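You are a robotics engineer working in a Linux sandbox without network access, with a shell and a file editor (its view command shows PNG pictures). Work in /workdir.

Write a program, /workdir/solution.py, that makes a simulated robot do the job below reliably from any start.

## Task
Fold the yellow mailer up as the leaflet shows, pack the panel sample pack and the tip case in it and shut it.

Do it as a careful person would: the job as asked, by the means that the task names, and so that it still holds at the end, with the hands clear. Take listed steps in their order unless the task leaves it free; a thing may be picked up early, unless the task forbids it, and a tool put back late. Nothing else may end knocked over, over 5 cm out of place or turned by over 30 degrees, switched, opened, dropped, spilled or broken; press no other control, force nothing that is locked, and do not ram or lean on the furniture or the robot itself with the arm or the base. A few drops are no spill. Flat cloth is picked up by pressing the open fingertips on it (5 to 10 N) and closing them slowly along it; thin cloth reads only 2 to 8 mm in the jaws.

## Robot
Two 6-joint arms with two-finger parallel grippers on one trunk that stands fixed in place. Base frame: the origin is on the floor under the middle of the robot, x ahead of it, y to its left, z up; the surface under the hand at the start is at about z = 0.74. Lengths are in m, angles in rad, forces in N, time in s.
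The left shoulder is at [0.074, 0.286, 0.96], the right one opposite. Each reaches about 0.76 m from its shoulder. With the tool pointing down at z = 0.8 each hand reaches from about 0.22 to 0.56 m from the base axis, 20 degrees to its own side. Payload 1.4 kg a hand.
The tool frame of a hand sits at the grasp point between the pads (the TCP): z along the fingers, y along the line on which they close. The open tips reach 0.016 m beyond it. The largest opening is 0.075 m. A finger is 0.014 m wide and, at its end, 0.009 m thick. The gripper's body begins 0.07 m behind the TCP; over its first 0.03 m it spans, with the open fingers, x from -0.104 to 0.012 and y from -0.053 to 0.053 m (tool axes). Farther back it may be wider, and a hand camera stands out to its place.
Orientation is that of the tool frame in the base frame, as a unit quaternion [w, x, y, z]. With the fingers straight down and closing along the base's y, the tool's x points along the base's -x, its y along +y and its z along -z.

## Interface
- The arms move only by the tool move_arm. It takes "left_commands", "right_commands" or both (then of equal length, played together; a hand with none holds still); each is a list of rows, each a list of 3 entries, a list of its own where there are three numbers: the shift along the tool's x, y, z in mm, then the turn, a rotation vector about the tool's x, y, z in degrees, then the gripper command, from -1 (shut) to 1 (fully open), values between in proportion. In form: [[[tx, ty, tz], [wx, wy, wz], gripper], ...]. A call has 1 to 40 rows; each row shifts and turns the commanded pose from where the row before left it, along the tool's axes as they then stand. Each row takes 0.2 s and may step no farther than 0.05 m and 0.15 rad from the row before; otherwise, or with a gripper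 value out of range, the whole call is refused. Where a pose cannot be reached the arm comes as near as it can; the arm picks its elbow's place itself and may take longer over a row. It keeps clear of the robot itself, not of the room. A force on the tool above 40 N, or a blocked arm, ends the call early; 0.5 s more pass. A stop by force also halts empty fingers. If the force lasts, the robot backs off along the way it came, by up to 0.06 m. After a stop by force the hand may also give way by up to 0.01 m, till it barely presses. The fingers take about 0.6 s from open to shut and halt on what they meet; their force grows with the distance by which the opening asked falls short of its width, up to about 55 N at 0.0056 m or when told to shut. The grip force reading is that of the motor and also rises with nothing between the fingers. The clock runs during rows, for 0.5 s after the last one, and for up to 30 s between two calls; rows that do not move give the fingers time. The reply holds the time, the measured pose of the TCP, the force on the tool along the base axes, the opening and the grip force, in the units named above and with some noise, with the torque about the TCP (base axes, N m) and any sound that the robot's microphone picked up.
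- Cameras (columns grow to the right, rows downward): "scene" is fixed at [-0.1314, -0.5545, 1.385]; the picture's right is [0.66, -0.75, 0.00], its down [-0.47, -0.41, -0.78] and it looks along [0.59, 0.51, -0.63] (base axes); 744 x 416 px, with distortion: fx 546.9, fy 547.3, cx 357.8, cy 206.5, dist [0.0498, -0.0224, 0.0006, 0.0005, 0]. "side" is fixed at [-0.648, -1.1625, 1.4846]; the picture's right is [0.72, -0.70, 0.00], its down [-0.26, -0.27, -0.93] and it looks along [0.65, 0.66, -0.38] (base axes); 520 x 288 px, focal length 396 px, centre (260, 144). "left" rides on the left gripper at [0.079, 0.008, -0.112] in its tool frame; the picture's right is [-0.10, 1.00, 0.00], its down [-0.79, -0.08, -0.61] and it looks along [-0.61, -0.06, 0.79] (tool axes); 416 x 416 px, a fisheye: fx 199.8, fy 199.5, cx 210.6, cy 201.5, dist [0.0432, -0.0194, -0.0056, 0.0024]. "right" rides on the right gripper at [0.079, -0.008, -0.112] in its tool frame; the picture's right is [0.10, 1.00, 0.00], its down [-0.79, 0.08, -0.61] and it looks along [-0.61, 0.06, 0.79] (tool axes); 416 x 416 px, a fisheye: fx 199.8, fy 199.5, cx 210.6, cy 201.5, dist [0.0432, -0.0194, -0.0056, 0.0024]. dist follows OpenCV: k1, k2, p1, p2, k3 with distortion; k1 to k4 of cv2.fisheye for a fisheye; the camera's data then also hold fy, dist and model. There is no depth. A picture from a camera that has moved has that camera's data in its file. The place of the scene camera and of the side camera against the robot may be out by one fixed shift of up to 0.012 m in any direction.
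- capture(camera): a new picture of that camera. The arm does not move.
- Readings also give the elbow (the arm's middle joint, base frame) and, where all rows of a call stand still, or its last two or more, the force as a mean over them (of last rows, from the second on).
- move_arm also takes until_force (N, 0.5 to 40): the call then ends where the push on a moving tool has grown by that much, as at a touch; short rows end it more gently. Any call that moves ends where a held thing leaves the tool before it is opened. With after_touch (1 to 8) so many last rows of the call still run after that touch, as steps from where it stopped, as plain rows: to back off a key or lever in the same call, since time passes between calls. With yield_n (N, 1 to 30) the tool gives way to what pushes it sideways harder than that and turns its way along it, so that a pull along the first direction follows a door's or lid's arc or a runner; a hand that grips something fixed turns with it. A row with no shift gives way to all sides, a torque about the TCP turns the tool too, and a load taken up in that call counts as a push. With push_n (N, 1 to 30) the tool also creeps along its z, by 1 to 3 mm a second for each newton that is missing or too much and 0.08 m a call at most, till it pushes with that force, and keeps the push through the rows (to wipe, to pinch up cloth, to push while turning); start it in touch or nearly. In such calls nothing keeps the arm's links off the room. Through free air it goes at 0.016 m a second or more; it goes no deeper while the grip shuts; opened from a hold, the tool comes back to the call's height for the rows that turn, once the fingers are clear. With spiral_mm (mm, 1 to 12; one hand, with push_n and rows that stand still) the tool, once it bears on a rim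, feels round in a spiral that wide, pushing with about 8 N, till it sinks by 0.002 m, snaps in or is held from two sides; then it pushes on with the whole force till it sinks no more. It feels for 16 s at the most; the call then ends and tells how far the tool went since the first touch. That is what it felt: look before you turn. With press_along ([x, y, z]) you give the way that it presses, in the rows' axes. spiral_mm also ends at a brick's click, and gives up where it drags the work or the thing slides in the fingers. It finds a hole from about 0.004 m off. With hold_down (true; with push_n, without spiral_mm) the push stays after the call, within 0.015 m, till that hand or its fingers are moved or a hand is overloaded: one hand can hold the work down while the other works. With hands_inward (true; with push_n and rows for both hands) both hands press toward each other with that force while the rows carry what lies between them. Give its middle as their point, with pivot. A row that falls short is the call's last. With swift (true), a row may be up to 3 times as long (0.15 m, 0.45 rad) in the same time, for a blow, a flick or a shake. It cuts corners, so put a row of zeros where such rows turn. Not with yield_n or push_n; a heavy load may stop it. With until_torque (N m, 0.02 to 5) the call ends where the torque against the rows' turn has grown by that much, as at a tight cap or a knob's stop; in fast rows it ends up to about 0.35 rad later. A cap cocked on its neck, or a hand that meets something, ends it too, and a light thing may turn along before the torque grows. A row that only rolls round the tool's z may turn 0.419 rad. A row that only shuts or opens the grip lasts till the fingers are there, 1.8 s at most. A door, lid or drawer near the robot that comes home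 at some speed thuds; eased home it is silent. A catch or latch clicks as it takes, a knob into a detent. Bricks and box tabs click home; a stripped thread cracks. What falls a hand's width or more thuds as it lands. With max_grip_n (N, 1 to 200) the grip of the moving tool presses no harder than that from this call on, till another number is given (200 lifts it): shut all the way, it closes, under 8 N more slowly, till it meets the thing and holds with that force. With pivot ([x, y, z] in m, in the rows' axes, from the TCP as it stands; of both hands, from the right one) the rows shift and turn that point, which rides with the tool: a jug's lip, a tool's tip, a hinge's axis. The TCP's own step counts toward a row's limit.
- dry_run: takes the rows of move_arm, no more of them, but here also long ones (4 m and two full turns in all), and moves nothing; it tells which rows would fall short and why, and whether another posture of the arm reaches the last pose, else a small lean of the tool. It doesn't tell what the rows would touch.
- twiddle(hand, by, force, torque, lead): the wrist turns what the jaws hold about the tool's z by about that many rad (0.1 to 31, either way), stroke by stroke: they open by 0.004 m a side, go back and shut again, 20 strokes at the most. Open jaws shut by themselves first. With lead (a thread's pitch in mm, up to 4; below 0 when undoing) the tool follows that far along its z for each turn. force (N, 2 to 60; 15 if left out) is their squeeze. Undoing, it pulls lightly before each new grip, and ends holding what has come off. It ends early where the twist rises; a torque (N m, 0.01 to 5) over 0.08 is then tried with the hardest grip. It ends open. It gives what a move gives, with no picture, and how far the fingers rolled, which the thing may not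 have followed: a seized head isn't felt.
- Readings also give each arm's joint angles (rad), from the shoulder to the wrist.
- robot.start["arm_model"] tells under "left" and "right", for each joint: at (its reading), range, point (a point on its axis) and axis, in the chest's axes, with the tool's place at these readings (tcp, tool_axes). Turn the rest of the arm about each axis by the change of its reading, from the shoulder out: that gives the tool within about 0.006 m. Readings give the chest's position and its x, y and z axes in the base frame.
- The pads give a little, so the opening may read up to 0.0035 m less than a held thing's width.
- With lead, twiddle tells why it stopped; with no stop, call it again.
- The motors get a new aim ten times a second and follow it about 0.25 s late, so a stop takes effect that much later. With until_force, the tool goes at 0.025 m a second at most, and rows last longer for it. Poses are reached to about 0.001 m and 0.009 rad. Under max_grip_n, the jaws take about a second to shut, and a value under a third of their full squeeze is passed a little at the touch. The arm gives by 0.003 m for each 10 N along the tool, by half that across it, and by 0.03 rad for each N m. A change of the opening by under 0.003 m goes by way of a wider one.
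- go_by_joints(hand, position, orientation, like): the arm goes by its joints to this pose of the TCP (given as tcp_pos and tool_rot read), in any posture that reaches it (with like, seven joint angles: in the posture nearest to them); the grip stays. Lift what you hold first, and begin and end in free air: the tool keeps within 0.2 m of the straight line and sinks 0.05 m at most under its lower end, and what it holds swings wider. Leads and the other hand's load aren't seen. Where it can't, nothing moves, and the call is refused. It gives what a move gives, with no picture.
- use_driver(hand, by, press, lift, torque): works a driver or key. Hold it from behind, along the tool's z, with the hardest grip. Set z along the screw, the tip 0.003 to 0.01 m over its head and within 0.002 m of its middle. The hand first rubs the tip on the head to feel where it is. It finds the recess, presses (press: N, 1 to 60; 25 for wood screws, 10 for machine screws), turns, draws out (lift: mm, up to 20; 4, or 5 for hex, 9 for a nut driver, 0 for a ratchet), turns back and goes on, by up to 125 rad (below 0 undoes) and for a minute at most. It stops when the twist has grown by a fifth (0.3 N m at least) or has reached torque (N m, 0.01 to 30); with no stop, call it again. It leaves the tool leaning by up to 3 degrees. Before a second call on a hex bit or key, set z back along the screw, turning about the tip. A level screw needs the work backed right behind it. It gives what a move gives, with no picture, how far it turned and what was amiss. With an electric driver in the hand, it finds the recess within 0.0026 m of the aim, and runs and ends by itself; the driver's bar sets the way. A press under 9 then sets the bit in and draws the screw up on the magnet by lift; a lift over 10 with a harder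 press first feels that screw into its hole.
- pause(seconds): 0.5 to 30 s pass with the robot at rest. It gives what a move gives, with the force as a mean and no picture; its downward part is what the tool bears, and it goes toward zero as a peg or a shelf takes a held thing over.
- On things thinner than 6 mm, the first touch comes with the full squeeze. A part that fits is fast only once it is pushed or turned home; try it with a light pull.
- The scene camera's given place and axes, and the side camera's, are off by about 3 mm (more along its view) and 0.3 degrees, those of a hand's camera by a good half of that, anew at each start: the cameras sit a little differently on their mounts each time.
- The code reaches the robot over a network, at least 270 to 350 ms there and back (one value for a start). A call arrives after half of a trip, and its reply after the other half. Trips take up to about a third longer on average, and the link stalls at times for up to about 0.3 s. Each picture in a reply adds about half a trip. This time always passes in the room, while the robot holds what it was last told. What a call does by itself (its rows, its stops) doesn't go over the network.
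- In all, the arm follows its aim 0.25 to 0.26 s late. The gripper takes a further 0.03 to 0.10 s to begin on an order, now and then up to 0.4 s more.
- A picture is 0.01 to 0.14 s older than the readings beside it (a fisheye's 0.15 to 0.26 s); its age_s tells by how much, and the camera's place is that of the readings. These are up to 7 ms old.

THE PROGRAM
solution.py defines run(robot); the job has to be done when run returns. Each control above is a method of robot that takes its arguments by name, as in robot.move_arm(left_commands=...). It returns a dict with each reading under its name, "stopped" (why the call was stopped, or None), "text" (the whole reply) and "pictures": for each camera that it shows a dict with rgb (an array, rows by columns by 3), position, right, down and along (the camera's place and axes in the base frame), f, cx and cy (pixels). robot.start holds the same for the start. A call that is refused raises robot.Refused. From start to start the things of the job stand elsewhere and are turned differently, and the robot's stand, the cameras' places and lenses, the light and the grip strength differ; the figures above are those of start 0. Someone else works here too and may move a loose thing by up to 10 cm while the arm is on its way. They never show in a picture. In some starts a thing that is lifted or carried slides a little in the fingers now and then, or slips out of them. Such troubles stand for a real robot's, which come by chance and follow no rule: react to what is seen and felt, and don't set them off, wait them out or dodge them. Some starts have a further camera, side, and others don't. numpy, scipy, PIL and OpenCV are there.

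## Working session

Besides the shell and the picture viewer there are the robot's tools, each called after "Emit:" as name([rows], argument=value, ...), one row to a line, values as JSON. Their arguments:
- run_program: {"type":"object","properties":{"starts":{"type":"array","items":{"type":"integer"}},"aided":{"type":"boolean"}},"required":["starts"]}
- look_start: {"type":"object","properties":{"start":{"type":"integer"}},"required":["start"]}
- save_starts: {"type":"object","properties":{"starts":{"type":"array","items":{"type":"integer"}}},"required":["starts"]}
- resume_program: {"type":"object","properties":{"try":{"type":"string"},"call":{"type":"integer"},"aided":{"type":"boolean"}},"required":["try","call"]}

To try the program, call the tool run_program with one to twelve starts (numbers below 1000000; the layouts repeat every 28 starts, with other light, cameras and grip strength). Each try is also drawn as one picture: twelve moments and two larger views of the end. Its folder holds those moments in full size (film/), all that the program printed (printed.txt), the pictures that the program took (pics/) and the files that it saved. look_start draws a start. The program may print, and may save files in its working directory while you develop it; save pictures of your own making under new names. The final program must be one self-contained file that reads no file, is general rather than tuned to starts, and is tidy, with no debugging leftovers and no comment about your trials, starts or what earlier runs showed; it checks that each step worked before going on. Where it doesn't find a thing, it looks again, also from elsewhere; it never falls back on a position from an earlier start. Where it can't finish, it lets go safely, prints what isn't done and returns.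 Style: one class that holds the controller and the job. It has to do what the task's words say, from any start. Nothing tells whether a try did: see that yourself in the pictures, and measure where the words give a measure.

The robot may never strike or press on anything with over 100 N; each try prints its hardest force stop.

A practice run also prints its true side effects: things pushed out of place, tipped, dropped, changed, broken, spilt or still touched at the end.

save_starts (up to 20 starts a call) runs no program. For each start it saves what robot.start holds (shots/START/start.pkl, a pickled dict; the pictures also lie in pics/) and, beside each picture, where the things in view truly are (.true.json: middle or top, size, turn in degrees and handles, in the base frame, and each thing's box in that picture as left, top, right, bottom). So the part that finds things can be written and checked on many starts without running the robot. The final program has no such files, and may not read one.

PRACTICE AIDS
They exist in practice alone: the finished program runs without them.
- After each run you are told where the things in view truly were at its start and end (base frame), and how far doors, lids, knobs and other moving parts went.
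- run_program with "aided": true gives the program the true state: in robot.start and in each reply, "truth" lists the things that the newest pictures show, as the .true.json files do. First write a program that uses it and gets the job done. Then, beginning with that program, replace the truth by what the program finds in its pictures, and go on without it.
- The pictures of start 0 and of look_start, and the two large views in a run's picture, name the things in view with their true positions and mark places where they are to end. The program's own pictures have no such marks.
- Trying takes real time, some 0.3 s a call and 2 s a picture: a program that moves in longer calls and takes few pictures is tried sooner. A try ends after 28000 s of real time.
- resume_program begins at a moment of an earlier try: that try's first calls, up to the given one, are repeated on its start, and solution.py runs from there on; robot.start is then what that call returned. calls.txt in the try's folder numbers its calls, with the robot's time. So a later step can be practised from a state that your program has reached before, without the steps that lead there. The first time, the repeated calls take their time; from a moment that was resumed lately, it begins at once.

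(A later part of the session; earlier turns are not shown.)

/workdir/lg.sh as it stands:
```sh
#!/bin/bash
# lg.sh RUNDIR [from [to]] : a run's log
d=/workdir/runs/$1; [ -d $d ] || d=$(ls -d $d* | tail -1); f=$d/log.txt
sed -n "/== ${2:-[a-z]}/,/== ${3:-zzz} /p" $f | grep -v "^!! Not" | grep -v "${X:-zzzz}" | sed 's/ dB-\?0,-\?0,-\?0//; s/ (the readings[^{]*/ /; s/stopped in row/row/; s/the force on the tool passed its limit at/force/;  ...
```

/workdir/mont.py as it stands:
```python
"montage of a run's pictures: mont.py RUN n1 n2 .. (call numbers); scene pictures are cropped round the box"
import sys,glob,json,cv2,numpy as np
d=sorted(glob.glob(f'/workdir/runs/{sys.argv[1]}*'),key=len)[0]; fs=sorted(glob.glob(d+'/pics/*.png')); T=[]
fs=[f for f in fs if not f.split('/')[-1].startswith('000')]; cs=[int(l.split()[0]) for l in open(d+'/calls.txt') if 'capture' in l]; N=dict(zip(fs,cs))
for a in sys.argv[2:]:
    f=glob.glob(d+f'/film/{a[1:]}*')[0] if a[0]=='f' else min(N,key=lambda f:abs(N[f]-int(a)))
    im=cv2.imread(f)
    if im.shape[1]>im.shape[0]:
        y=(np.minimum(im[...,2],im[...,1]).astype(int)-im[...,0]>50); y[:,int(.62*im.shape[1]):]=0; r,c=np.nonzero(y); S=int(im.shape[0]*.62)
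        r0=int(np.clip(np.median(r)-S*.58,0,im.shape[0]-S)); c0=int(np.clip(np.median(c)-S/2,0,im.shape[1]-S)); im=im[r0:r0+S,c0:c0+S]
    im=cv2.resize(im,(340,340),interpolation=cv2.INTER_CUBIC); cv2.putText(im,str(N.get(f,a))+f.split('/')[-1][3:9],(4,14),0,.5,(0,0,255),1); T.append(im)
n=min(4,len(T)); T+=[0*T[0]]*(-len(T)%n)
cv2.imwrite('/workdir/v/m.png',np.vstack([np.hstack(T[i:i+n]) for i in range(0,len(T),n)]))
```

```bash
cd /workdir && cat src/g_pack.py src/z_tail.py
```

```text
    # ------------------------------------------------------------------ the items

    def item_grips(self, name, plain):
        """Poses of a hand that takes an item, in the item's frame, and how awkward they are. Plain ones fit into the box."""
        reach = self.sizes[name][0] / 2 - 14
        ways = (lattice((0, 180), 0, (-6, 2, 10, 18), 0) if plain else
                lattice((0, 180), reach * np.array([0, -.4, .4, 1]), np.arange(-15, 46, 7.5), (-14, -7, 0, 7, 14))).reshape(-1, 4)
        return (np.array([planar(0, 0, 0, flip) @ tool((offset, 0, 7), 0, (lean, across)) for flip, offset, lean, across in ways]),
                np.abs(ways[:, 1:]) @ (.15, .08, .5))

    def berths(self, side, name, grip, box):
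        """The two poses at a box in which a hand can let an item go, and the room that each has."""
        tip, tilt = BERTHS[name]
        poses = np.array([frame(turn((np.radians(tilt), 0, 0)), tip) @ planar(0, 0, -7, flip) @ grip for flip in (0, 180)])
        return poses, np.array([np.minimum(*(self.ease(side, box @ pose @ frame(place=(0, 0, -back))) for back in (0, 105))) for pose in poses])

    def best_grip(self, name, plain, *skip, hands=HAND):
        """The best way to take an item where it lies: room, hand and grip. A plain grip must also reach the box, unless that is skipped."""
        grips, awkward = self.item_grips(name, plain)
        poses, choices = self.items[name] @ grips, []
        for side in hands:
            room = np.minimum.reduce([self.ease(side, poses), self.ease(side, raised(poses @ frame(place=(0, 0, -50)), 20)) + 6,
                                      2 * self.hand_room(side, poses, self.sizes[name][1] + 20, name, *skip) + 2])
            if plain and "mailer" not in skip:
                room = np.minimum(room, self.berths(side, name, grips, self.box())[1].max(0) + 5)
            best = np.argmax(np.minimum(room, 22) - awkward - 20 * (room < 2))
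            choices.append((min(room[best], 22) - awkward[best] - 20 * (room[best] < 2), side, room[best], grips[best]))
        _, side, room, grip = max(choices)
        return room, side, grip

    def spot_merit(self, name, poses, busy):
        """How well an item would lie at each pose: out of the way, on the table and easy to take."""
        outline = apply(poses, lattice(np.linspace(-.5, .5, 6), (-.5, .5), 0).reshape(-1, 3) * self.sizes[name])
        merit = np.minimum.reduce([self.mapped(busy, outline) - 15, self.mapped(self.support, outline) - 5,
                                   self.room(outline) - 8, self.item_room(outline, name) - 22, (outline[..., 0] - BEAM) / 2]).min(-1)
        likely = merit > -60
        reach = [self.ease(side, poses[likely] @ grip) for side in HAND for grip in self.item_grips(name, True)[0]]
        merit[likely] = np.minimum(merit[likely], 2 * np.max(reach, 0) - 16)
        return merit

    def distances(self, points):
        """A map of the distance to the nearest of some points."""
        free = np.ones(MAP_SIZE[::-1], bool)
        cells = np.clip(np.rint((points.reshape(-1, 3)[:, :2] - MAP_CORNER) / MAP_STEP), 0, np.array(MAP_SIZE) - 1).astype(int)
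        free[cells[:, 1], cells[:, 0]] = False
        taken = ndimage.binary_closing(~free, iterations=4) | ~free
        return (ndimage.distance_transform_edt(~taken) - ndimage.distance_transform_edt(taken)) * MAP_STEP

    def find_items(self):
        """Look for items whose place is not known: where they were last, all over the table and round the box. Tells whether all are found."""
        views = lambda spots, height: (self.view_of(spot, height) for spot in spots)
        missing = lambda: set(ITEMS) - set(self.items) - self.packed
        places = chain(views([self.last_seen[name] for name in missing() & set(self.last_seen)], 170), self.viewpoints(),
                       views(apply(self.box(), [(0, 0, 0), (130, 200, 0), (-130, 200, 0), (250, 0, 0), (-250, 0, 0)]), 200))
        shots = []
        while missing():
            side, pose = next(places, (0, None))
            if not side:
                self.note_items(shots)
                return not missing()
            self.park(-side)
            self.let_go(side)
            if min(self.ease(side, pose), self.hand_room(side, pose, 75)) > -8:
                self.travel(side, pose, 75)
                shots.append(self.snap(side))
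                self.note_items(shots[-1:], .62)
        return True

    def sight_item(self, side, name):
        """Correct an item's place from a new picture. Gives how far it was off."""
        before = self.items.pop(name)
        self.last_seen[name] = before[:3, 3]
        found = self.find_item(self.snap(side), name, before)
        if not found:
            raise Mishap(f"the {name} is not where it was")
        _, pose, self.sizes[name] = found
        self.items[name] = pose @ planar(0, 0, 0, 180 * (abs(wrap(heading(pose) - heading(before))) > 90))
        return self.apart(before, self.items[name])

    def pick(self, name, side, grip):
        self.park(-side)
        self.let_go(side)
        self.travel(side, self.relaxed(side, raised(self.items[name] @ grip @ frame(place=(0, 0, -50)), 20)), min(self.sizes[name][1] + 26, 75))
        room = min(self.ease(side, self.items[name] @ grip), 4)
        if self.sight_item(side, name) > 30 or self.ease(side, self.items[name] @ grip) < room - 5:
            raise Mishap(f"the {name} has moved")
        goal = self.items[name] @ grip
        self.move(side, raised(goal, 25))
        self.settle(side, raised(goal, 25), 2)
        self.move(side, goal)
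        if self.true_pose(side)[2, 3] > goal[2, 3] + 7.5:
            del self.items[name]
            raise Mishap(f"the hand does not get down to the {name}")
        self.settle(side, goal, 1.5)
        self.stay(side, 7, 0, max_grip_n=30)
        self.holding[side] = name, goal
        self.note("picked", side)
        self.check_hold(side)
        self.move(side, raised(goal, 45))
        self.check_hold(side)

    def check_hold(self, side):
        if not self.holds(side):
            raise Mishap(f"the {self.holding[side][0]} is not in the {HAND[side]} hand")

    def holds(self, side):
        return -7 < self.width(side) - self.sizes[self.holding[side][0]][1] < 5

    def set_down(self, side, goal, back, spread):
        """Lower the item in hand to a pose, open the jaws by `spread` and draw them back."""
        name = self.holding[side][0]
        self.move(side, goal @ frame(place=(0, 0, -20)), step=12)
        self.settle(side, goal @ frame(place=(0, 0, -20)), 1.5)
        self.move(side, goal, step=6)
        self.note("down", side)
        if self.true_pose(side)[2, 3] > goal[2, 3] + 14:
            raise Mishap(f"the {name} does not go down")
        del self.holding[side]
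        self.stay(side, 4, self.sizes[name][1] + spread, max_grip_n=200)
        self.rebase(side)
        self.move(side, self.true_pose(side) @ frame(place=(0, 0, -back)), step=15)

    def stage(self, name, busy):
        """Put an item where it is out of the way and easy to take. Tells whether it was moved."""
        least = max(3 - 4 * self.tried[name], -9)
        if self.best_grip(name, False)[0] < least:
            self.moves[name] += 1
            self.rake(name)
            return True
        places = lattice(np.arange(200, 620, 15), np.arange(-480, 320, 15), self.state[BOX][2], np.arange(0, 360, 20)).reshape(-1, 4)
        spots, plans = planar(*places[(self.mapped(busy, places) > 20) & (self.mapped(self.support, places) > 15)].T), []
        merits = self.spot_merit(name, spots, busy)
        spots, merits = spots[merits > 0], merits[merits > 0]
        merits = (np.minimum(merits, 20) + np.minimum(self.mapped(busy, spots[:, :3, 3]), 130) / 6
                  - np.linalg.norm(spots[:, :3, 3] - self.items[name][:3, 3], axis=1) / 50)
        for side in HAND:
            room, _, grip = self.best_grip(name, False, hands=[side])
            order = np.argsort(-merits)[:3000 * (room >= least)]
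            clear = np.minimum(self.ease(side, spots[order] @ grip), self.ease(side, raised(spots[order] @ grip @ frame(place=(0, 0, -50)), 20)))
            for index in order[clear > 6][:200]:
                down, opening = spots[index] @ grip, self.sizes[name][1] + 16
                over = np.array([down, raised(down, 50), down @ frame(place=(0, 0, -60)), raised(down, 110)])
                if self.hand_room(side, down, opening, name) > 4 and self.hand_room(side, over, opening, *ITEMS).min() > 22:
                    plans.append((merits[index] + min(room, 10), side, grip, spots[index]))
                    break
        if plans:
            self.note("stage %s %.0f %s" % (name, max(plans)[0], max(plans)[3][:2, 3]))
            _, side, grip, spot = max(plans)
            self.moves[name] += 1
            self.pick(name, side, grip)
            self.travel(side, raised(spot @ grip, 50))
            self.check_hold(side)
            self.items[name] = spot
            self.set_down(side, raised(spot @ grip, 1), 60, 16)
            self.sight_item(side, name)
        return bool(plans)

    def rake(self, name):
        """Push an item that cannot be taken to where it can."""
        size, grips = np.array(self.sizes[name]), self.item_grips(name, True)[0]
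        rim = np.vstack([lattice(np.linspace(-.8, .8, 5), (-1, 1), 0).reshape(-1, 3), [(-1, 0, 0), (1, 0, 0)]])
        merit = lambda poses: 4 * np.minimum(np.max([self.ease(side, poses[:, None] @ grips) for side in HAND], (0, 2)), 12)
        try:
            side = self.nudge(self.items[name], rim * size / 2, np.trunc(rim), (0, 0, 0), np.hypot(*size[:2]) / 3.5, merit, size[2], name)
        except Mishap:
            self.tried[name] += 1
            self.last_seen[name] = self.items.pop(name)[:3, 3]
            raise
        self.sight_item(side, name)

    def inside(self, pose, name):
        """Whether an item at that pose lies on the box's floor, within its walls."""
        corners = apply(inverse(self.box()) @ pose, lattice((-.5, .5), (-.5, .5), 0).reshape(-1, 3) * self.sizes[name])
        return bool((np.abs(corners[:, :2]) < (86, 59)).all())

    def pack(self, name):
        if not self.find_items() and name not in self.items:
            raise Mishap(f"the {name} is not in sight")
        if self.inside(self.items[name], name):
            return self.packed.add(name)
        room, side, grip = self.best_grip(name, True, "mailer")
        if room >= 3:
            self.bring("pack", side, load=(name, grip))
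        for side in HAND:
            self.park(side)
        room, side, grip = self.best_grip(name, True)
        if room < 3 and self.stage(name, self.distances(apply(self.box(), self.footprint(1))) - 70):
            return
        berths, rooms = self.berths(side, name, grip, self.box())
        berth = berths[rooms.argmax()]
        self.pick(name, side, grip)
        self.rise(side, 100)
        self.approach(side, self.box() @ berth @ frame(place=(0, 0, -92)), 0)
        self.check_hold(side)
        self.items[name] = self.box() @ planar(*BERTHS[name][0][:2], CARD, 0)
        self.set_down(side, self.box() @ berth, 105, 8)
        self.stay(side, 3, 75)
        self.watch(side)
        self.sight_item(side, name)
        self.note("packed %s" % (inverse(self.box()) @ self.items[name])[:2, 3].round())
        if self.inside(self.items[name], name):
            self.packed.add(name)

    # ------------------------------------------------------------------ the job

    def explore(self):
        """Find everything and learn the arms' errors, which counts only if the blank has lain still meanwhile."""
        shots, first = self.survey()
        shots += self.calibrate()
        side = first["side"]
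        self.park(-side)
        self.travel(side, self.corrected(side, first["joints"], first["torques"], self.state))
        if self.apart(*(self.box(self.search(shot, 130, 40)[0]) for shot in (first, self.snap(side)))) > 12:
            raise Mishap("the mailer has moved")
        self.note_items(shots)
        self.map_table(shots)
        self.cov -= self.cov[:, BOX] @ np.linalg.solve(self.cov[BOX, BOX] + .1 * np.eye(4), self.cov[BOX])
        self.explored = True

    def recover(self, look=True):
        """After a mishap, get both hands clear and see how things stand."""
        for side in sorted(HAND, key=lambda side: side in self.holding):
            if side not in self.holding and self.where(side)[2] < 215:
                self.holding[side] = "card" if self.opening[side] < self.width(side) - 1 else "pin", side
            for action in (self.let_go, self.draw_in, self.park):
                with contextlib.suppress(Mishap):
                    action(side)
        if self.explored and look:
            with contextlib.suppress(Mishap):
                self.overlook()

    def steps(self):
        """The job: what each step is called, whether it is done, and how to do it."""
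        bent = lambda name, angle: lambda: self.angle(name) > angle
        yield "finding the mailer", lambda: self.explored, self.explore
        yield "raising the front wall", bent("front", 33), self.raise_front
        yield "freeing the blank", lambda: self.freed or self.depths().max() < 32, self.pull_out
        yield "folding the back wall", bent("back", 52), self.crease_back
        yield "folding the front wall", lambda: self.angle("front") > (66 if self.tried["front crease"] else 78), self.crease_front
        for side in (-1, 1):
            for wall in ("back", "front"):
                yield f"folding the {HAND[side]} {wall} ear", bent(f"{wall} ear{END[side]}", 76), partial(self.fold_ear, side, wall)
        for side in (1, -1):
            yield f"rolling the {HAND[side]} wall", partial(self.locked.__contains__, side), partial(self.roll_side, side)
        for name in ITEMS:
            yield f"packing the {name}", partial(self.packed.__contains__, name), partial(self.pack, name)
        yield "folding the right wing", bent("wing+", 88), partial(self.fold_wing, 1)
        yield "folding the tuck flap", lambda: self.angle("tuck") > (56 if self.tried["tuck crease"] < 3 else 46), self.fold_tuck
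        yield "folding the left wing", bent("wing-", 88), partial(self.fold_wing, -1)
        yield "shutting the lid", lambda: self.lid_slope() < 12, self.shut_lid

    def achieve(self, what, done, action, tries=14):
        """Work at a step till it is seen to be done. Places of the box where it has failed are less liked."""
        self.setbacks, self.tried["short"] = [], 0
        for _ in range(tries):
            if done():
                return True
            try:
                action()
            except Mishap as mishap:
                print(f"While {what}: {mishap}.")
                self.recover()
            except Impasse as impasse:
                print(f"While {what}: {impasse}.")
                return False
            self.setbacks.append(self.state[BOX].copy())
        return done()

    def run(self):
        steps = list(self.steps())
        while steps and self.achieve(*steps[0]):
            steps.pop(0)
        self.recover(look=False)
        print("Not done: " + ", ".join(step[0] for step in steps) if steps else "The mailer is folded, packed and shut.")


def run(robot):
    MailerJob(robot).run()
```

```bash
cd /workdir && cat src/e_move.py; W=170 ./lg.sh 097_start67 frbe frfe | head -80
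```

```text
    # ------------------------------------------------------------------ moving

    def at(self, tip, facing, lean=(0, 0), across=0.0):
        """A hand's pose in the base frame, from its pose at the box."""
        return self.box() @ tool(tip, facing, lean, across)

    def posture(self, side, goal, margin=0.03):
        return self.solve(side, goal, self.postures(side, goal), margin)

    def aim(self, side, goal):
        """The pose to command so that the hand truly comes to the goal."""
        joints = self.posture(side, goal, -.05)[0]
        command = goal
        for _ in range(2):
            actual = self.corrected(side, joints, self.weight_torques(side, joints), self.state)
            command = self.forward(side, joints) @ inverse(actual) @ goal
            joints = self.solve(side, command, joints, -.05)[0]
        return command

    def rebase(self, side):
        """Take the measured pose for the commanded one; right only while the hand is free."""
        self.command[side] = self.forward(side, self.joints(side))

    def play(self, side, path, slack=13, **options):
        """Run a list of (commanded pose, opening). Where a row ends a call for a harmless reason, the others follow."""
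        hitches = 0
        while path:
            rows = []
            for pose, self.opening[side] in path[:40]:
                step, self.command[side] = inverse(self.command[side]) @ pose, pose
                rows.append([step[:3, 3].tolist(), np.degrees(turn_vector(step[:3, :3])).tolist(),
                             float(np.clip(self.opening[side] / 37.5 - 1, -1, 1))])
            self.reading = self.robot.move_arm(**{HAND[side] + "_commands": rows}, **options)
            stopped, text, last = self.reading["stopped"], self.reading["text"], len(rows)
            self.clicks += text.count("click")
            short = re.search(r"row (\d+): .*?short by ([\d.]+) m and ([\d.]+) rad", text)
            if stopped or short:
                self.rebase(side)
                if stopped and ("left the tool" not in stopped or side in self.holding):
                    raise Mishap(stopped.split(";")[0])
                if short and (1000 * float(short[2]) > slack or 100 * float(short[3]) > slack or hitches > 15):
                    self.tried["short"] += 1
                    raise Mishap(f"the {HAND[side]} arm fell short")
                last, hitches = min(int((short or re.search(r"row (\d+)", stopped) or (0, last))[1]), last), hitches + 1
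                path[last:last + 1] = [(pose, opening) for goal, opening in path[last:last + 1] for pose in steps_to(self.command[side], goal, 45)]
            self.opening[side], path = path[last - 1][1], path[last:]

    @staticmethod
    def apart(a, b):
        """How far (about mm) two poses lie from each other."""
        return np.linalg.norm(np.r_[a[:3, 3] - b[:3, 3], 100 * turn_vector(a[:3, :3].T @ b[:3, :3])])

    def line(self, side, goals, step=10.0, opening=None):
        """Rows through the goals in straight lines. A goal may come with an opening of its own."""
        path, pose, width = [], self.command[side], self.opening[side] if opening is None else opening
        for goal in goals:
            goal, wanted = goal if isinstance(goal, tuple) else (goal, width)
            poses = steps_to(pose, self.aim(side, goal), step)
            path += zip(poses, np.linspace(width, wanted, len(poses) + 1)[1:])
            pose, width = poses[-1], wanted
        return path

    def move(self, side, *goals, step=10.0, opening=None, **options):
        self.play(side, self.line(side, goals, step, opening), **options)

    def stay(self, side, rows, opening=None, **options):
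        self.play(side, [(self.command[side], self.opening[side] if opening is None else opening)] * rows, **options)

    def between(self, side, start, target):
        """Poses on the way from one posture to another by the joints, in steps that a row may take."""
        arm, count = self.arms[side], 1
        while True:
            poses = np.eye(4)
            for point, axis, angles in zip(arm["points"], arm["axes"], np.linspace(start - arm["zero"], target - arm["zero"], count + 1).T):
                turns = np.tile(np.eye(4), (count + 1, 1, 1))
                turns[:, :3, :3] = Rotation.from_rotvec(np.outer(angles, axis)).as_matrix()
                poses = poses @ frame(place=point) @ turns @ frame(place=-point)
            poses = poses @ arm["hand"]
            steps = np.linalg.inv(poses[:-1]) @ poses[1:]
            longest = max(np.linalg.norm(steps[:, :3, 3], axis=1).max() / 36, Rotation.from_matrix(steps[:, :3, :3]).magnitude().max() / .13)
            if longest <= 1:
                return poses[1:]
            count = int(count * longest) + 1

    def drawn_in(self, side, pose, least=0):
        """A pose moved toward the arm's foot, till the arm is not nearly straight. There its force readings run wild."""
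        inward = (self.arms[side]["points"][0] - apply(pose, (0, 0, -200))) * (1, 1, 0)
        poses = np.array([frame(place=inward * shift / np.linalg.norm(inward)) @ pose for shift in range(least, 260, 15)])
        return poses[np.argmax(self.linkage(side, poses)[0][:, 2] > .7)]

    def draw_in(self, side):
        """Bend an arm that is nearly straight, a row at a time."""
        for _ in range(5):
            self.rebase(side)
            if self.linkage(side, self.command[side])[0][2] < .5:
                with contextlib.suppress(Mishap):
                    self.play(side, [(steps_to(self.command[side], self.drawn_in(side, self.command[side], 45), 48)[0], self.opening[side])])

    def relaxed(self, side, pose):
        """A pose leaned a little about the fingertips, if that gives the arm the room that it lacks."""
        if self.ease(side, pose) > 6:
            return pose
        leans, tip = lattice(*[np.arange(-16, 17, 4)] * 2, 0).reshape(-1, 3), frame(place=apply(pose, (0, 0, TIP)))
        poses = np.array([tip @ frame(turn(np.radians(lean))) @ inverse(tip) @ pose for lean in leans])
        lost = np.minimum(self.hand_room(side, poses, 40) - min(self.hand_room(side, pose, 40), 15), 0)
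        return poses[np.argmax(np.minimum(self.ease(side, poses), 8) + lost - np.linalg.norm(leans, axis=1) / 4)]

    def travel(self, side, goal, opening=None, come_what_may=False):
        """Go to a pose through free air, by the shortest way over a few stations that keeps clear of everything."""
        if self.explored and not come_what_may and self.ease(side, goal) < -25:
            raise Mishap(f"the {HAND[side]} arm has no room")
        self.rebase(side)
        ends, opening = np.array([self.true_pose(side), goal]), self.opening[side] if opening is None else opening

        def margins(poses):
            own, room = self.margins(side, poses)
            return np.stack([own, np.minimum(room + 12, self.hand_room(side, poses, max(opening, self.opening[side])))], -1)

        def lack(poses):
            poses = poses @ inverse(self.command[side]) @ ends[0]
            away = np.linalg.norm(apply(poses, (0, 0, -60))[:, None] - apply(ends, (0, 0, -60)), axis=-1)[..., None]
            wanted = np.minimum((at_ends - (4, 3) + away * (.1, .2)).min(1), (0, 28))
            return max(0, (wanted - margins(poses)).max())

        stations = [self.perch(side)]
        for end in ends:
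            lifted = [raised(end, max(30, self.state[BOX][2] + height - end[2, 3])) for height in (130, 200, 270)]
            stations += [self.drawn_in(side, pose) for pose in [end @ frame(place=(0, 0, -60)), *lifted]] + [self.drawn_in(side, lifted[2], 120)]
        joints = np.vstack([self.joints(side), self.posture(side, self.aim(side, goal))[0],
                            np.clip(self.postures(side, np.array(stations)), *(self.arms[side]["range"] + (.1, -.1)).T)])
        costs, at_ends, legs = np.linalg.norm((joints[:, None] - joints) * (350, 350, 300, 200, 200, 80), axis=-1) + 40, margins(ends), {}
        while True:
            before, way = shortest_path(costs, indices=0, return_predecessors=True)[1], [1]
            while way[0]:
                way.insert(0, before[way[0]])
            way = list(zip(way, way[1:]))
            if all(leg in legs for leg in way):
                break
            for leg in set(way) - set(legs):
                poses = self.between(side, *joints[list(leg)])
                legs[leg] = poses, lack(poses)
                costs[leg] += 25 * legs[leg][1] + 2 * legs[leg][1] ** 2
        self.note("lack %.0f" % max(legs[leg][1] for leg in way)) if max(legs[leg][1] for leg in way) > 10 else 0
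        if self.explored and not come_what_may and max(legs[leg][1] for leg in way) > 32:
            raise Mishap(f"the {HAND[side]} hand finds no free way")
        self.play(side, [(pose, opening) for leg in way for pose in (*legs[leg][0], legs[leg][0][-1])], slack=45)

    def perch(self, side):
        """Where a hand waits: drawn in, and as far to its own side as the walls allow once they are known."""
        if not self.walls and side < 0:
            return self.arms[side]["hand"]
        bearings = -side * np.arange(15, -51, -5) if self.walls else np.array([-15])
        poses = planar(*self.arms[side]["points"][0, :2], 0, bearings) @ tool((190, 0, 1050), 180, (-30, 0))
        return poses[np.argmax(np.minimum(self.ease(side, poses), 22))]

    def park(self, side):
        self.let_go(side)
        if self.apart(self.true_pose(side), self.perch(side)) > 30:
            self.travel(side, self.perch(side), come_what_may=True)

    def rise(self, side, height):
        """Straight up, till the fingertips are that high over the table."""
        self.rebase(side)
        self.move(side, self.relaxed(side, raised(self.true_pose(side), max(0.0, height - self.where(side)[2]))), step=20, slack=30)

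    def settle(self, side, goal, tolerance=1.0):
        """In free air, correct what the soft joints have left over."""
        if self.linkage(side, self.aim(side, goal))[0][2] < .05:
            raise Mishap(f"the {HAND[side]} arm would be stretched")
        for _ in range(3):
            self.rebase(side)
            if np.linalg.norm(apply(self.true_pose(side), (0, 0, TIP)) - apply(goal, (0, 0, TIP))) < tolerance:
                break
            self.move(side, goal)
        self.rebase(side)

    def wait(self, seconds):
        self.reading = self.robot.pause(seconds=seconds)

    def width(self, side):
        return self.reading[HAND[side] + "_gripper_width"] * 1000

    def push(self, side, rows, force, **options):
        """Stand still and press straight down."""
        self.stay(side, rows, push_n=force, press_along=self.downward(side), **options)

    def downward(self, side):
        return (-self.true_pose(side)[2, :3]).tolist()

    def touch_down(self, side, force):
        """From just above the card, come down on it softly and then press, harder by steps while the joints' friction allows."""
        self.push(side, 7, 4)
        pushed = 4
        while pushed < force and self.strain(side) < 23:
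            pushed = min(pushed + 7, force)
            self.push(side, 3, pushed)
        return pushed

    def strain(self, side):
        return np.linalg.norm(self.reading[HAND[side] + "_ft_force"])

    def press_down(self, side, force=12):
        """Press down, and keep pressing while the other hand works."""
        self.push(side, 2, self.touch_down(side, force), hold_down=True)

    def follow(self, side, goal, tolerance, most, carrier=lambda: np.eye(4)):
        """Against a load, lead the soft arm to a goal, which may ride on something that gives way. Tells by how much it is missed."""
        pose, opening = goal if isinstance(goal, tuple) else (goal, self.opening[side])
        for _ in range(4):
            self.move(side, (frame(place=self.lead[side]) @ carrier() @ pose, opening), step=6)
            missing = apply(carrier() @ pose, (0, 0, TIP)) - apply(self.true_pose(side), (0, 0, TIP))
            lead = self.lead[side] + missing * (1, 1, .6)
            self.lead[side] = lead * min(1, most / np.linalg.norm(lead))
            if np.linalg.norm(missing) < tolerance:
                break
        return np.linalg.norm(missing)

    def set_box(self, pose):
        self.state[BOX] += (*(pose[:2, 3] - self.state[BOX][:2]), 0, wrap(heading(pose) - self.state[BOX][3]))
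== frbe call 235 t 607 w 892
placed w2.6 g53 #241 39,-57,27 ln27,-6 F0,0,2 dB1,-1,-0 tilt2 
room ears 9 [ 489. -103.  740. -131.] #241 dB1,-1,-0 tilt2 
lack 19 #245 
   see#247 watch wrong0.20 [(376, 0.442), (580, 0.196), (164, 1.423)]  [ 15. -27.   1.]
!! the mailer does not look as it should.
  SHORT#248 left  1 is at the shoulder); short by 0.007 m and 0.0 {recover/let_go [-71, -40, 107] bend0.38 own4 room20 arm362}
  SHORT#249 left  1 is at the shoulder); short by 0.012 m and 0.035 {recover/let_go [-73, -42, 108] bend0.42 own7 room19 arm363}
  SHORT#250 left  1 is at the shoulder); short by 0.021 m and 0.035 {recover/let_go [-74, -45, 109] bend0.40 own6 room17 arm364}
  SHORT#251 left  1 is at the shoulder); short by 0.031 m and 0.017 {recover/let_go [-76, -45, 114] bend0.43 own7 room16 arm362}
== frbe2 call 255 t 663 w 960
upright front w2.2 g53 #260 38,-56,23 ln27,-6 F2,-1,1 
placed w2.2 g53 #263 38,-56,23 ln27,-6 F4,-1,2 
room ears 10 [ 494.  -87.  740. -131.] #263 
lack 12 #267 
   see#269 watch wrong0.21 [(492, 0.294), (576, 0.207), (166, 1.402)]  [ 13.  20. -11.]
!! the mailer does not look as it should.
  SHORT#270 left  1 is at the shoulder); short by 0.014 m and 0.0 {recover/let_go [-117, -47, 111] bend0.37 own4 room7 arm371}
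  SHORT#271 left  1 is at the shoulder); short by 0.02 m and 0.0 {recover/let_go [-121, -48, 120] bend0.41 own7 room4 arm370}
  SHORT#272 left  1 is at the shoulder); short by 0.029 m and 0.017 {recover/let_go [-123, -48, 124] bend0.40 own6 room2 arm370}
   see#274 watch wrong0.25 [(80, 0.862), (431, 0.253), (249, 0.668)]  [-33.  32.   1.]
== frbe3 call 277 t 723 w 1027
room ears 6 [ 497.  -91.  740. -132.] #277 dB-1,-4,-1 
upright front w2.2 g53 #285 -37,-57,23 ln-27,-7 F-1,5,0 dB-0,-3,1 
back ear+ w0.1 g41 #291 108,28,28 ln44,-28 F3,-1,0 be+=60 B=92
back ear+ w0.1 g41 #301 54,34,23 ln44,-25 F3,-2,2 be+=152 B=80
 end #306 dB-1,-3,-1 be+=89 B=78
== frfe call 306 t 805 w 1103
```

```bash
cd /workdir && for r in runs/09[2-7]_start*; do if [ -f $r/log.txt ]; then echo $r $(grep -h "room ears" $r/log.txt | sed 's/.*room ears//' | tr '\n' ' ' | cut -c1-200); fi; done
```

```text
runs/092_start0 9 [ 343. -230. 743. 249.] #235 dB-3,-0,0 9 [471. -61. 743. 235.] #281
runs/092_start13 27 [ 353. -174. 742. -92.] #229 23 [357. -68. 742. -87.] #275
runs/092_start16 25 [ 349. -182. 742. -91.] #237 16 [324. -31. 742. -82.] #281
runs/092_start18 23 [ 330. -200. 740. -96.] #249 21 [347. -1. 740. -71.] #285
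runs/092_start19 25 [359. 37. 740. -97.] #192 24 [349. 93. 740. -89.] #244
runs/092_start2 14 [ 349. -241. 743. -90.] #331 25 [368. -62. 743. -91.] #395
runs/092_start20 26 [ 350. -262. 742. -91.] #373 23 [374. -68. 742. -92.] #429
runs/092_start25 30 [366. -59. 741. -92.] #226 23 [385. -37. 741. -92.] #269
runs/092_start3
runs/092_start4
runs/092_start5 23 [ 366. -109. 739. -86.] #180 22 [352. -69. 739. -87.] #223
runs/092_start8 8 [ 328. -215. 743. 267.] #270 20 [329. -15. 743. 276.] #315
runs/093_start30 17 [ 332. -245. 742. -97.] #316 22 [359. -55. 742. -89.] #410
runs/093_start31
runs/093_start36 10 [ 325. -215. 744. 267.] #218 dB-3,0,0 17 [336. -9. 744. 276.] #265 dB-1,-2,-0 tilt2
runs/093_start37 27 [ 339. -125. 743. -94.] #220 7 [314. -15. 743. -83.] #264
runs/093_start39 10 [ 391. -211. 739. -97.] #214 7 [ 484. -136. 739. -127.] #251
runs/093_start43
runs/093_start46 13 [ 323. -157. 740. -95.] #237 24 [368. 20. 740. -77.] #282
runs/093_start48 14 [ 381. -234. 741. -80.] #297 dB-3,-2,-0 28 [365. -75. 741. -90.] #367
runs/093_start49 6 [ 342. -217. 740. -88.] #348 14 [352. -24. 740. -86.] #394
runs/093_start51 5 [ 337. -176. 742. -94.] #212 7 [376. 0. 742. -99.] #257 dB3,-1,0
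runs/093_start54 17 [ 325. -243. 742. -96.] #291 20 [332. -20. 742. -83.] #339 dB-2,-1,0 tilt2
runs/093_start55 23 [ 370. -122. 742. -88.] #329 dB-4,-0,-1 9 [347. 2. 742. -89.] #375
runs/094_start28 6 [ 353. -218. 742. 249.] #246 12 [ 341. -213. 742. 246.] #270 8 [ 370. -192. 742. 249.] #294 12 [ 367. -198. 742. 248.] #317 10 [ 350. -239. 742. 250.] #338 9 [487. -80. 742. 230
runs/094_start29 25 [ 331. -126. 742. -96.] #247 16 [376. 46. 742. -97.] #293 dB-1,-5,-0
runs/094_start33 25 [ 342. -134. 740. -95.] #183 21 [348. -73. 740. -90.] #227
runs/094_start34 26 [342. 35. 741. -95.] #233 28 [372. 113. 741. -86.] #276
runs/094_start38 24 [ 370. -246. 741. -86.] #254 17 [342. -90. 741. -89.] #324
runs/094_start40 23 [ 338. -187. 741. 264.] #294 17 [359. 20. 741. 270.] #340
runs/094_start41 31 [ 359. -154. 741. -91.] #243 16 [347. -63. 741. -83.] #289
runs/094_start42 24 [ 348. -140. 741. -91.] #284 19 [ 480. -69. 741. -116.] #330 dB3,-2,-0
runs/094_start44 20 [ 359. -166. 741. -87.] #230 dB-3,-1,-0 25 [371. 8. 741. -79.] #277 dB-1,-2,-0 tilt2
runs/094_start45 24 [ 355. -207. 740. -90.] #238 13 [ 360. -120. 740. -94.] #282
runs/094_start47 37 [372. -6. 736. -95.] #185 29 [364. 109. 736. -89.] #236
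runs/094_start50 18 [ 342. -230. 741. -91.] #280 dB-2,-3,0 20 [344. -33. 741. -83.] #327
runs/096_start56 6 [ 362. -208. 742. 248.] #274 9 [ 365. -201. 742. 247.] #296
runs/096_start57
runs/096_start80
runs/096_start81 28 [366. -74. 740. -90.] #231 18 [386. -36. 740. -91.] #273
runs/097_start56 5 [ 329. -144. 742. 256.] #255 6 [495. -82. 742. 226.] #292 dB-1,-3,-0 6 [493. -82. 742. 226.] #298 dB-3,-2,-0 3 [459. -44. 742. 235.] #311
runs/097_start57 23 [ 341. -142. 742. -92.] #233 6 [370. 48. 742. -96.] #281 dB1,-7,-1
runs/097_start62 24 [355. 35. 740. -92.] #225 24 [362. 109. 740. -86.] #280
runs/097_start67 13 [ 376. -214. 740. -101.] #205 9 [ 489. -103. 740. -131.] #241 dB1,-1,-0 tilt2 10 [ 494. -87. 740. -131.] #263 6 [ 497. -91. 740. -132.] #277 dB-1,-4,-1
runs/097_start68 25 [ 333. -219. 743. 262.] #416 dB-3,-1,-0 6 [338. 12. 743. 271.] #464
runs/097_start69 26 [ 356. -169. 742. -90.] #238 17 [345. -68. 742. -85.] #284
runs/097_start70 34 [ 374. -161. 741. -87.] #318 23 [361. -64. 741. -88.] #362
runs/097_start72 23 [ 344. -203. 739. -94.] #232 dB-3,-0,0 24 [343. -20. 739. -76.] #277
runs/097_start73 22 [ 351. -215. 741. -90.] #191 11 [ 354. -105. 741. -91.] #237
runs/097_start77 9 [ 322. -235. 742. -94.] #362 17 [375. -13. 742. -73.] #435
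runs/097_start80 26 [ 358. -157. 742. -89.] #211 22 [414. -64. 742. -93.] #255
runs/097_start81 27 [ 355. -142. 739. -91.] #227 15 [413. -9. 739. -99.] #272
```

```bash
cd /workdir && cat hx.py | head -220; python3 mont.py 097_start67 241 247 263 269 286
```

```text
"dev harness"
import resource,sys,pickle,glob,copy,types,os,ctypes,time
T0=time.time(); _c=ctypes.CDLL("libc.so.6"); _c.mallopt(-1,48<<20); _c.mallopt(-3,16<<20)
sys.path.insert(0,'/workdir')
from job import *
cv2.setNumThreads(1)
np.set_printoptions(suppress=True,precision=1,linewidth=200)
NAME={'front wall':'front','back wall':'back','lid':'lid','tuck flap':'tuck'}
for s_,e_ in (('left','-'),('right','+')):
    for a_,b_ in {'front ear':'front ear','back ear':'back ear','outer wall':'outer','wall top':'top','inner wall':'inner','lid wing':'wing'}.items(): NAME[s_+' '+a_]=b_+e_
SH=lambda n:n.replace('front ear','fe').replace('back ear','be').replace('front','F').replace('back','B').replace('outer','o').replace('inner','i').replace('top','t').replace('wing','w')
def marks(path):
    f=open(path+'/marks.pkl','rb'); o={}
    try:
        while 1: o.update(pickle.load(f))
    except EOFError: pass
    for m in o.values():
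        for k in ('clutter','support'): m['d'][k]=m['d'][k].astype(float)
    return o
class Spy:
    def __init__(s,robot,n0=0):
        s.robot=robot; s.start=robot.start; s.Refused=robot.Refused; s.n=n0; s.ang={}; s.things={}; s.fresh=set(); s.see(robot.start)
    def see(s,r):
        if 'truth' not in r: return
        s.fresh=set()
        for t in r['truth']:
            s.things[t['name']]=t
            if 'now' in t and t['name'][14:] in NAME: s.ang[NAME[t['name'][14:]]]=t['now']; s.fresh.add(NAME[t['name'][14:]])
    def info(s,r,kw):
        d=s.__dict__.get('d')
        if d is None: return ''
        side=-1 if 'left_commands' in kw else 1; old=d.reading; d.reading=r
        try:
            P=d.true_pose(side); own,room=d.margins(side,P); by=[f.name for f in traceback.extract_stack()[-8:-2] if f.name not in('move','play','act','achieve','take','stay','push','g')]
            return '{%s %s bend%.2f own%.0f room%.0f arm%.0f}'%('/'.join(by[-2:]),d.where(side).round().astype(int).tolist(),d.linkage(side,P)[0][2],own,room,d.arm_room(side,P,d.true_pose(-side)))
        finally: d.reading=old
    def __getattr__(s,k):
        f=getattr(s.robot,k)
        def g(**kw):
            r=f(**kw); s.n+=1; s.see(r)
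            if k!='dry_run':
                if r.get('stopped') and 'until_force' not in kw: print('  STOP#%d'%s.n,r['stopped'][:110],s.info(r,kw))
                for a,b in r.items():
                    if 'out of reach' in a: print('  SHORT#%d'%s.n,a[:5],str(b)[-110:].split('(')[-1].replace('the arm would ','').replace(' rad)',''),s.info(r,kw))
                for m in re.findall(r'[^\n]*(?:click|thud|crack|sound)[^\n]*',r.get('text','')): print('  #%d'%s.n,m[:90])
            return r
        return g
LOG=open('log.txt','w',buffering=1) if os.path.basename(os.path.dirname(os.getcwd()))=='runs' else sys.stdout
def print(*a): LOG.write(' '.join(map(str,a))+'\n')
import job,builtins,traceback,time
job.print=lambda *a:(print('!!',*a),builtins.print(str(a[0])[:90]))
class Dev(MailerJob):
    oracle=0; freed=False; quiet=0; hush=(); cap=2300; tried=Counter()
    def __init__(s,robot,run=None,mark=None):
        s.shots=[]; s.marks={}; s.gauge=np.zeros(4)
        if run is None: super().__init__(Spy(robot)); s.robot.d=s; return
        s.marks=marks(f'/workdir/runs/{run}'); m=copy.deepcopy(s.marks[mark]); s.marks={k:v for k,v in s.marks.items() if v['n']<=m['n']}
        s.__dict__.update(m['d']); s.robot=Spy(robot,m['n']); s.robot.ang={**m['ang'],**s.robot.ang}; s.robot.things={**m['things'],**s.robot.things}
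        if 't' in robot.start: s.reading=robot.start
        s.robot.d=s
        s.build_card_model()
    def core(s): return {k:v for k,v in s.__dict__.items() if k not in ('robot','shots','marks','panel_map','oracle','quiet')}
    def mark(s,name):
        d=s.core(); d['reading']={k:v for k,v in s.reading.items() if k!='pictures'}
        d['clutter']=d['clutter'].astype('f2'); d['support']=d['support'].astype('f2'); d['mounts']={k:v[-8:] for k,v in d['mounts'].items()}
        with open('marks.pkl','ab') as f: pickle.dump({name:dict(d=d,n=s.robot.n,ang=s.robot.ang,things=s.robot.things)},f)
        print(f'== {name} call {s.robot.n} t {s.reading["t"]:.0f} cpu {time.process_time():.0f} wall {time.time()-T0:.0f}'+(f' rss {resource.getrusage(0).ru_maxrss>>10}' if name=='end' else ''))
    def save(s): pass
    def make_shot(s,side,p):
        with open('shots.pkl','ab') as f: pickle.dump(dict(side=side,p=p,reading={k:v for k,v in s.reading.items() if k not in('pictures','truth')},state=s.state.copy(),cov=s.cov.copy(),ang=dict(s.robot.ang),fresh=set(s.robot.fresh),things=dict(s.robot.things),n=s.robot.n,arms=s.arms,mounts={k:v[-8:] for k,v in s.mounts.items()},holding=dict(s.holding),items=dict(s.items),sizes=dict(s.sizes),gauge=s.gauge,by=[f.name for f in traceback.extract_stack()[-7:-2]]),f)
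        return super().make_shot(side,p)
    def truebox(s):
        t=s.robot.things['yellow mailer']; return np.array([t['centre'][0]*1000,t['centre'][1]*1000,740,t['yaw']])
    def tell(s,tag='',side=None,across=0):
        o=f'{tag} #{s.robot.n}'
        if side:
            z=(inverse(s.box())@s.true_pose(side))[:3,2]; f=lambda v:','.join('%.0f'%(x+0.) for x in np.round(v)+0.)
            o+=f" {f(s.where(side,across))} ln{f(np.degrees(np.arctan2(-z[:2],-z[2])))} F{f(s.box()[:3,:3].T@np.array(s.reading[HAND[side]+'_ft_force']))}"
        if 'yellow mailer' in s.robot.things:
            b=s.truebox(); d=b-s.state[BOX]-s.gauge; d[3]=wrap(d[3]); d[:2]=s.box()[:2,:2].T@d[:2]; tl=s.robot.things['yellow mailer']['tilt']
            if np.abs(d[[0,1,3]]).max()>2.5 or tl>1: o+=' dB%.0f,%.0f,%.0f'%tuple(d[[0,1,3]])+(f' tilt{tl}' if tl>1 else '')
            o+=' '+' '.join(f'{SH(k).replace(" ","")}={v:.0f}' for k,v in s.robot.ang.items() if abs(v-getattr(s,'told',{}).get(k,0))>=2)
            s.told={k:v if abs(v-getattr(s,'told',{}).get(k,0))>=2 else getattr(s,'told',{}).get(k,0) for k,v in s.robot.ang.items()}
        print(o)
    def note(s,tag='',side=None,across=0):
        if side: tag+=' w%.1f g%.0f'%(s.width(side),s.reading[HAND[side]+'_grasp_force'])
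        if side and not s.quiet and tag.split()[0] not in s.hush: s.robot.capture(camera='scene')
        s.tell(tag,side,across)
    def match(s,shot,touched=()):
        w=super().match(shot,touched)
        if 'truth' in s.robot.start or s.robot.things:
            fresh=s.robot.fresh; e=' '.join(f'{SH(k).replace(" ","")}{s.angle(k):.0f}/{v:.0f}' for k,v in s.robot.ang.items() if k in fresh and abs(v-s.angle(k))>6)
            b=s.truebox()-s.state[BOX]-s.gauge; b[3]=wrap(b[3]); big=np.abs(b[[0,1,3]]).max()>6
            if e or big or w>.05: print(f'   see#{s.robot.n} {traceback.extract_stack()[-4].name} wrong{w:.2f} {s.why if w>.05 or big else ""} {e}',b[[0,1,3]].round() if big else '')
        elif w>.05: print(f'   see#{s.robot.n} wrong{w:.2f} {s.why}')
        return w
    def look(s,side,touched=()):
        if not s.oracle: return super().look(side,touched)
        s.snap(side); s.truth(); return 0
    def truth(s):
        "set the estimate from the truth"
        s.robot.capture(camera='scene'); b=s.truebox()-s.gauge; b[3]=s.state[BOX][3]+wrap(b[3]-s.state[BOX][3])
        for i,sp in ((0,.7),(1,.7),(3,.5)): s.loosen(BOX.start+i,sp,b[i])
        for n,a in s.robot.ang.items(): s.expect(n,a,1)
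    def explore(s):
        super().explore()
        if 'yellow mailer' in s.robot.things:
            s.robot.capture(camera='scene'); s.gauge=s.truebox()-s.state[BOX]; s.gauge[3]=wrap(s.gauge[3]); print('gauge',s.gauge,'box',s.state[BOX],{k:v[:2,3] for k,v in s.items.items()})
    def achieve(s,what,done,action,tries=None):
        key=''.join(w[0] for w in what.split() if w!='the')+{'left':'','right':''}.get('','')
        if s.past:
            if key==s.past: s.past=None
            else: return True
        s.mark(key); c=[0]
        def act():
            c[0]+=1
            if time.time()-T0>s.cap: raise TimeoutError
            if c[0]>1: s.mark(key+str(c[0]))
            action(); s.tell(' end')
        ok=super().achieve(what,done,act,s.tries.get(key,s.tries['']))
        s.summary+=f' {key}:{c[0]}'
        return ok and key!=s.until
    def go(s,start=None,until=None,tries=3,**more):
        s.past=start and start.rstrip('0123456789'); s.until=until; s.tries={'':tries,'rfw':12,**more}; s.summary=''
        try: s.run()
        except TimeoutError: builtins.print('cap')
        except Exception: builtins.print(traceback.format_exc()[-600:]); print(traceback.format_exc())
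        finally: s.mark('end'); s.save(); builtins.print(s.summary)
```

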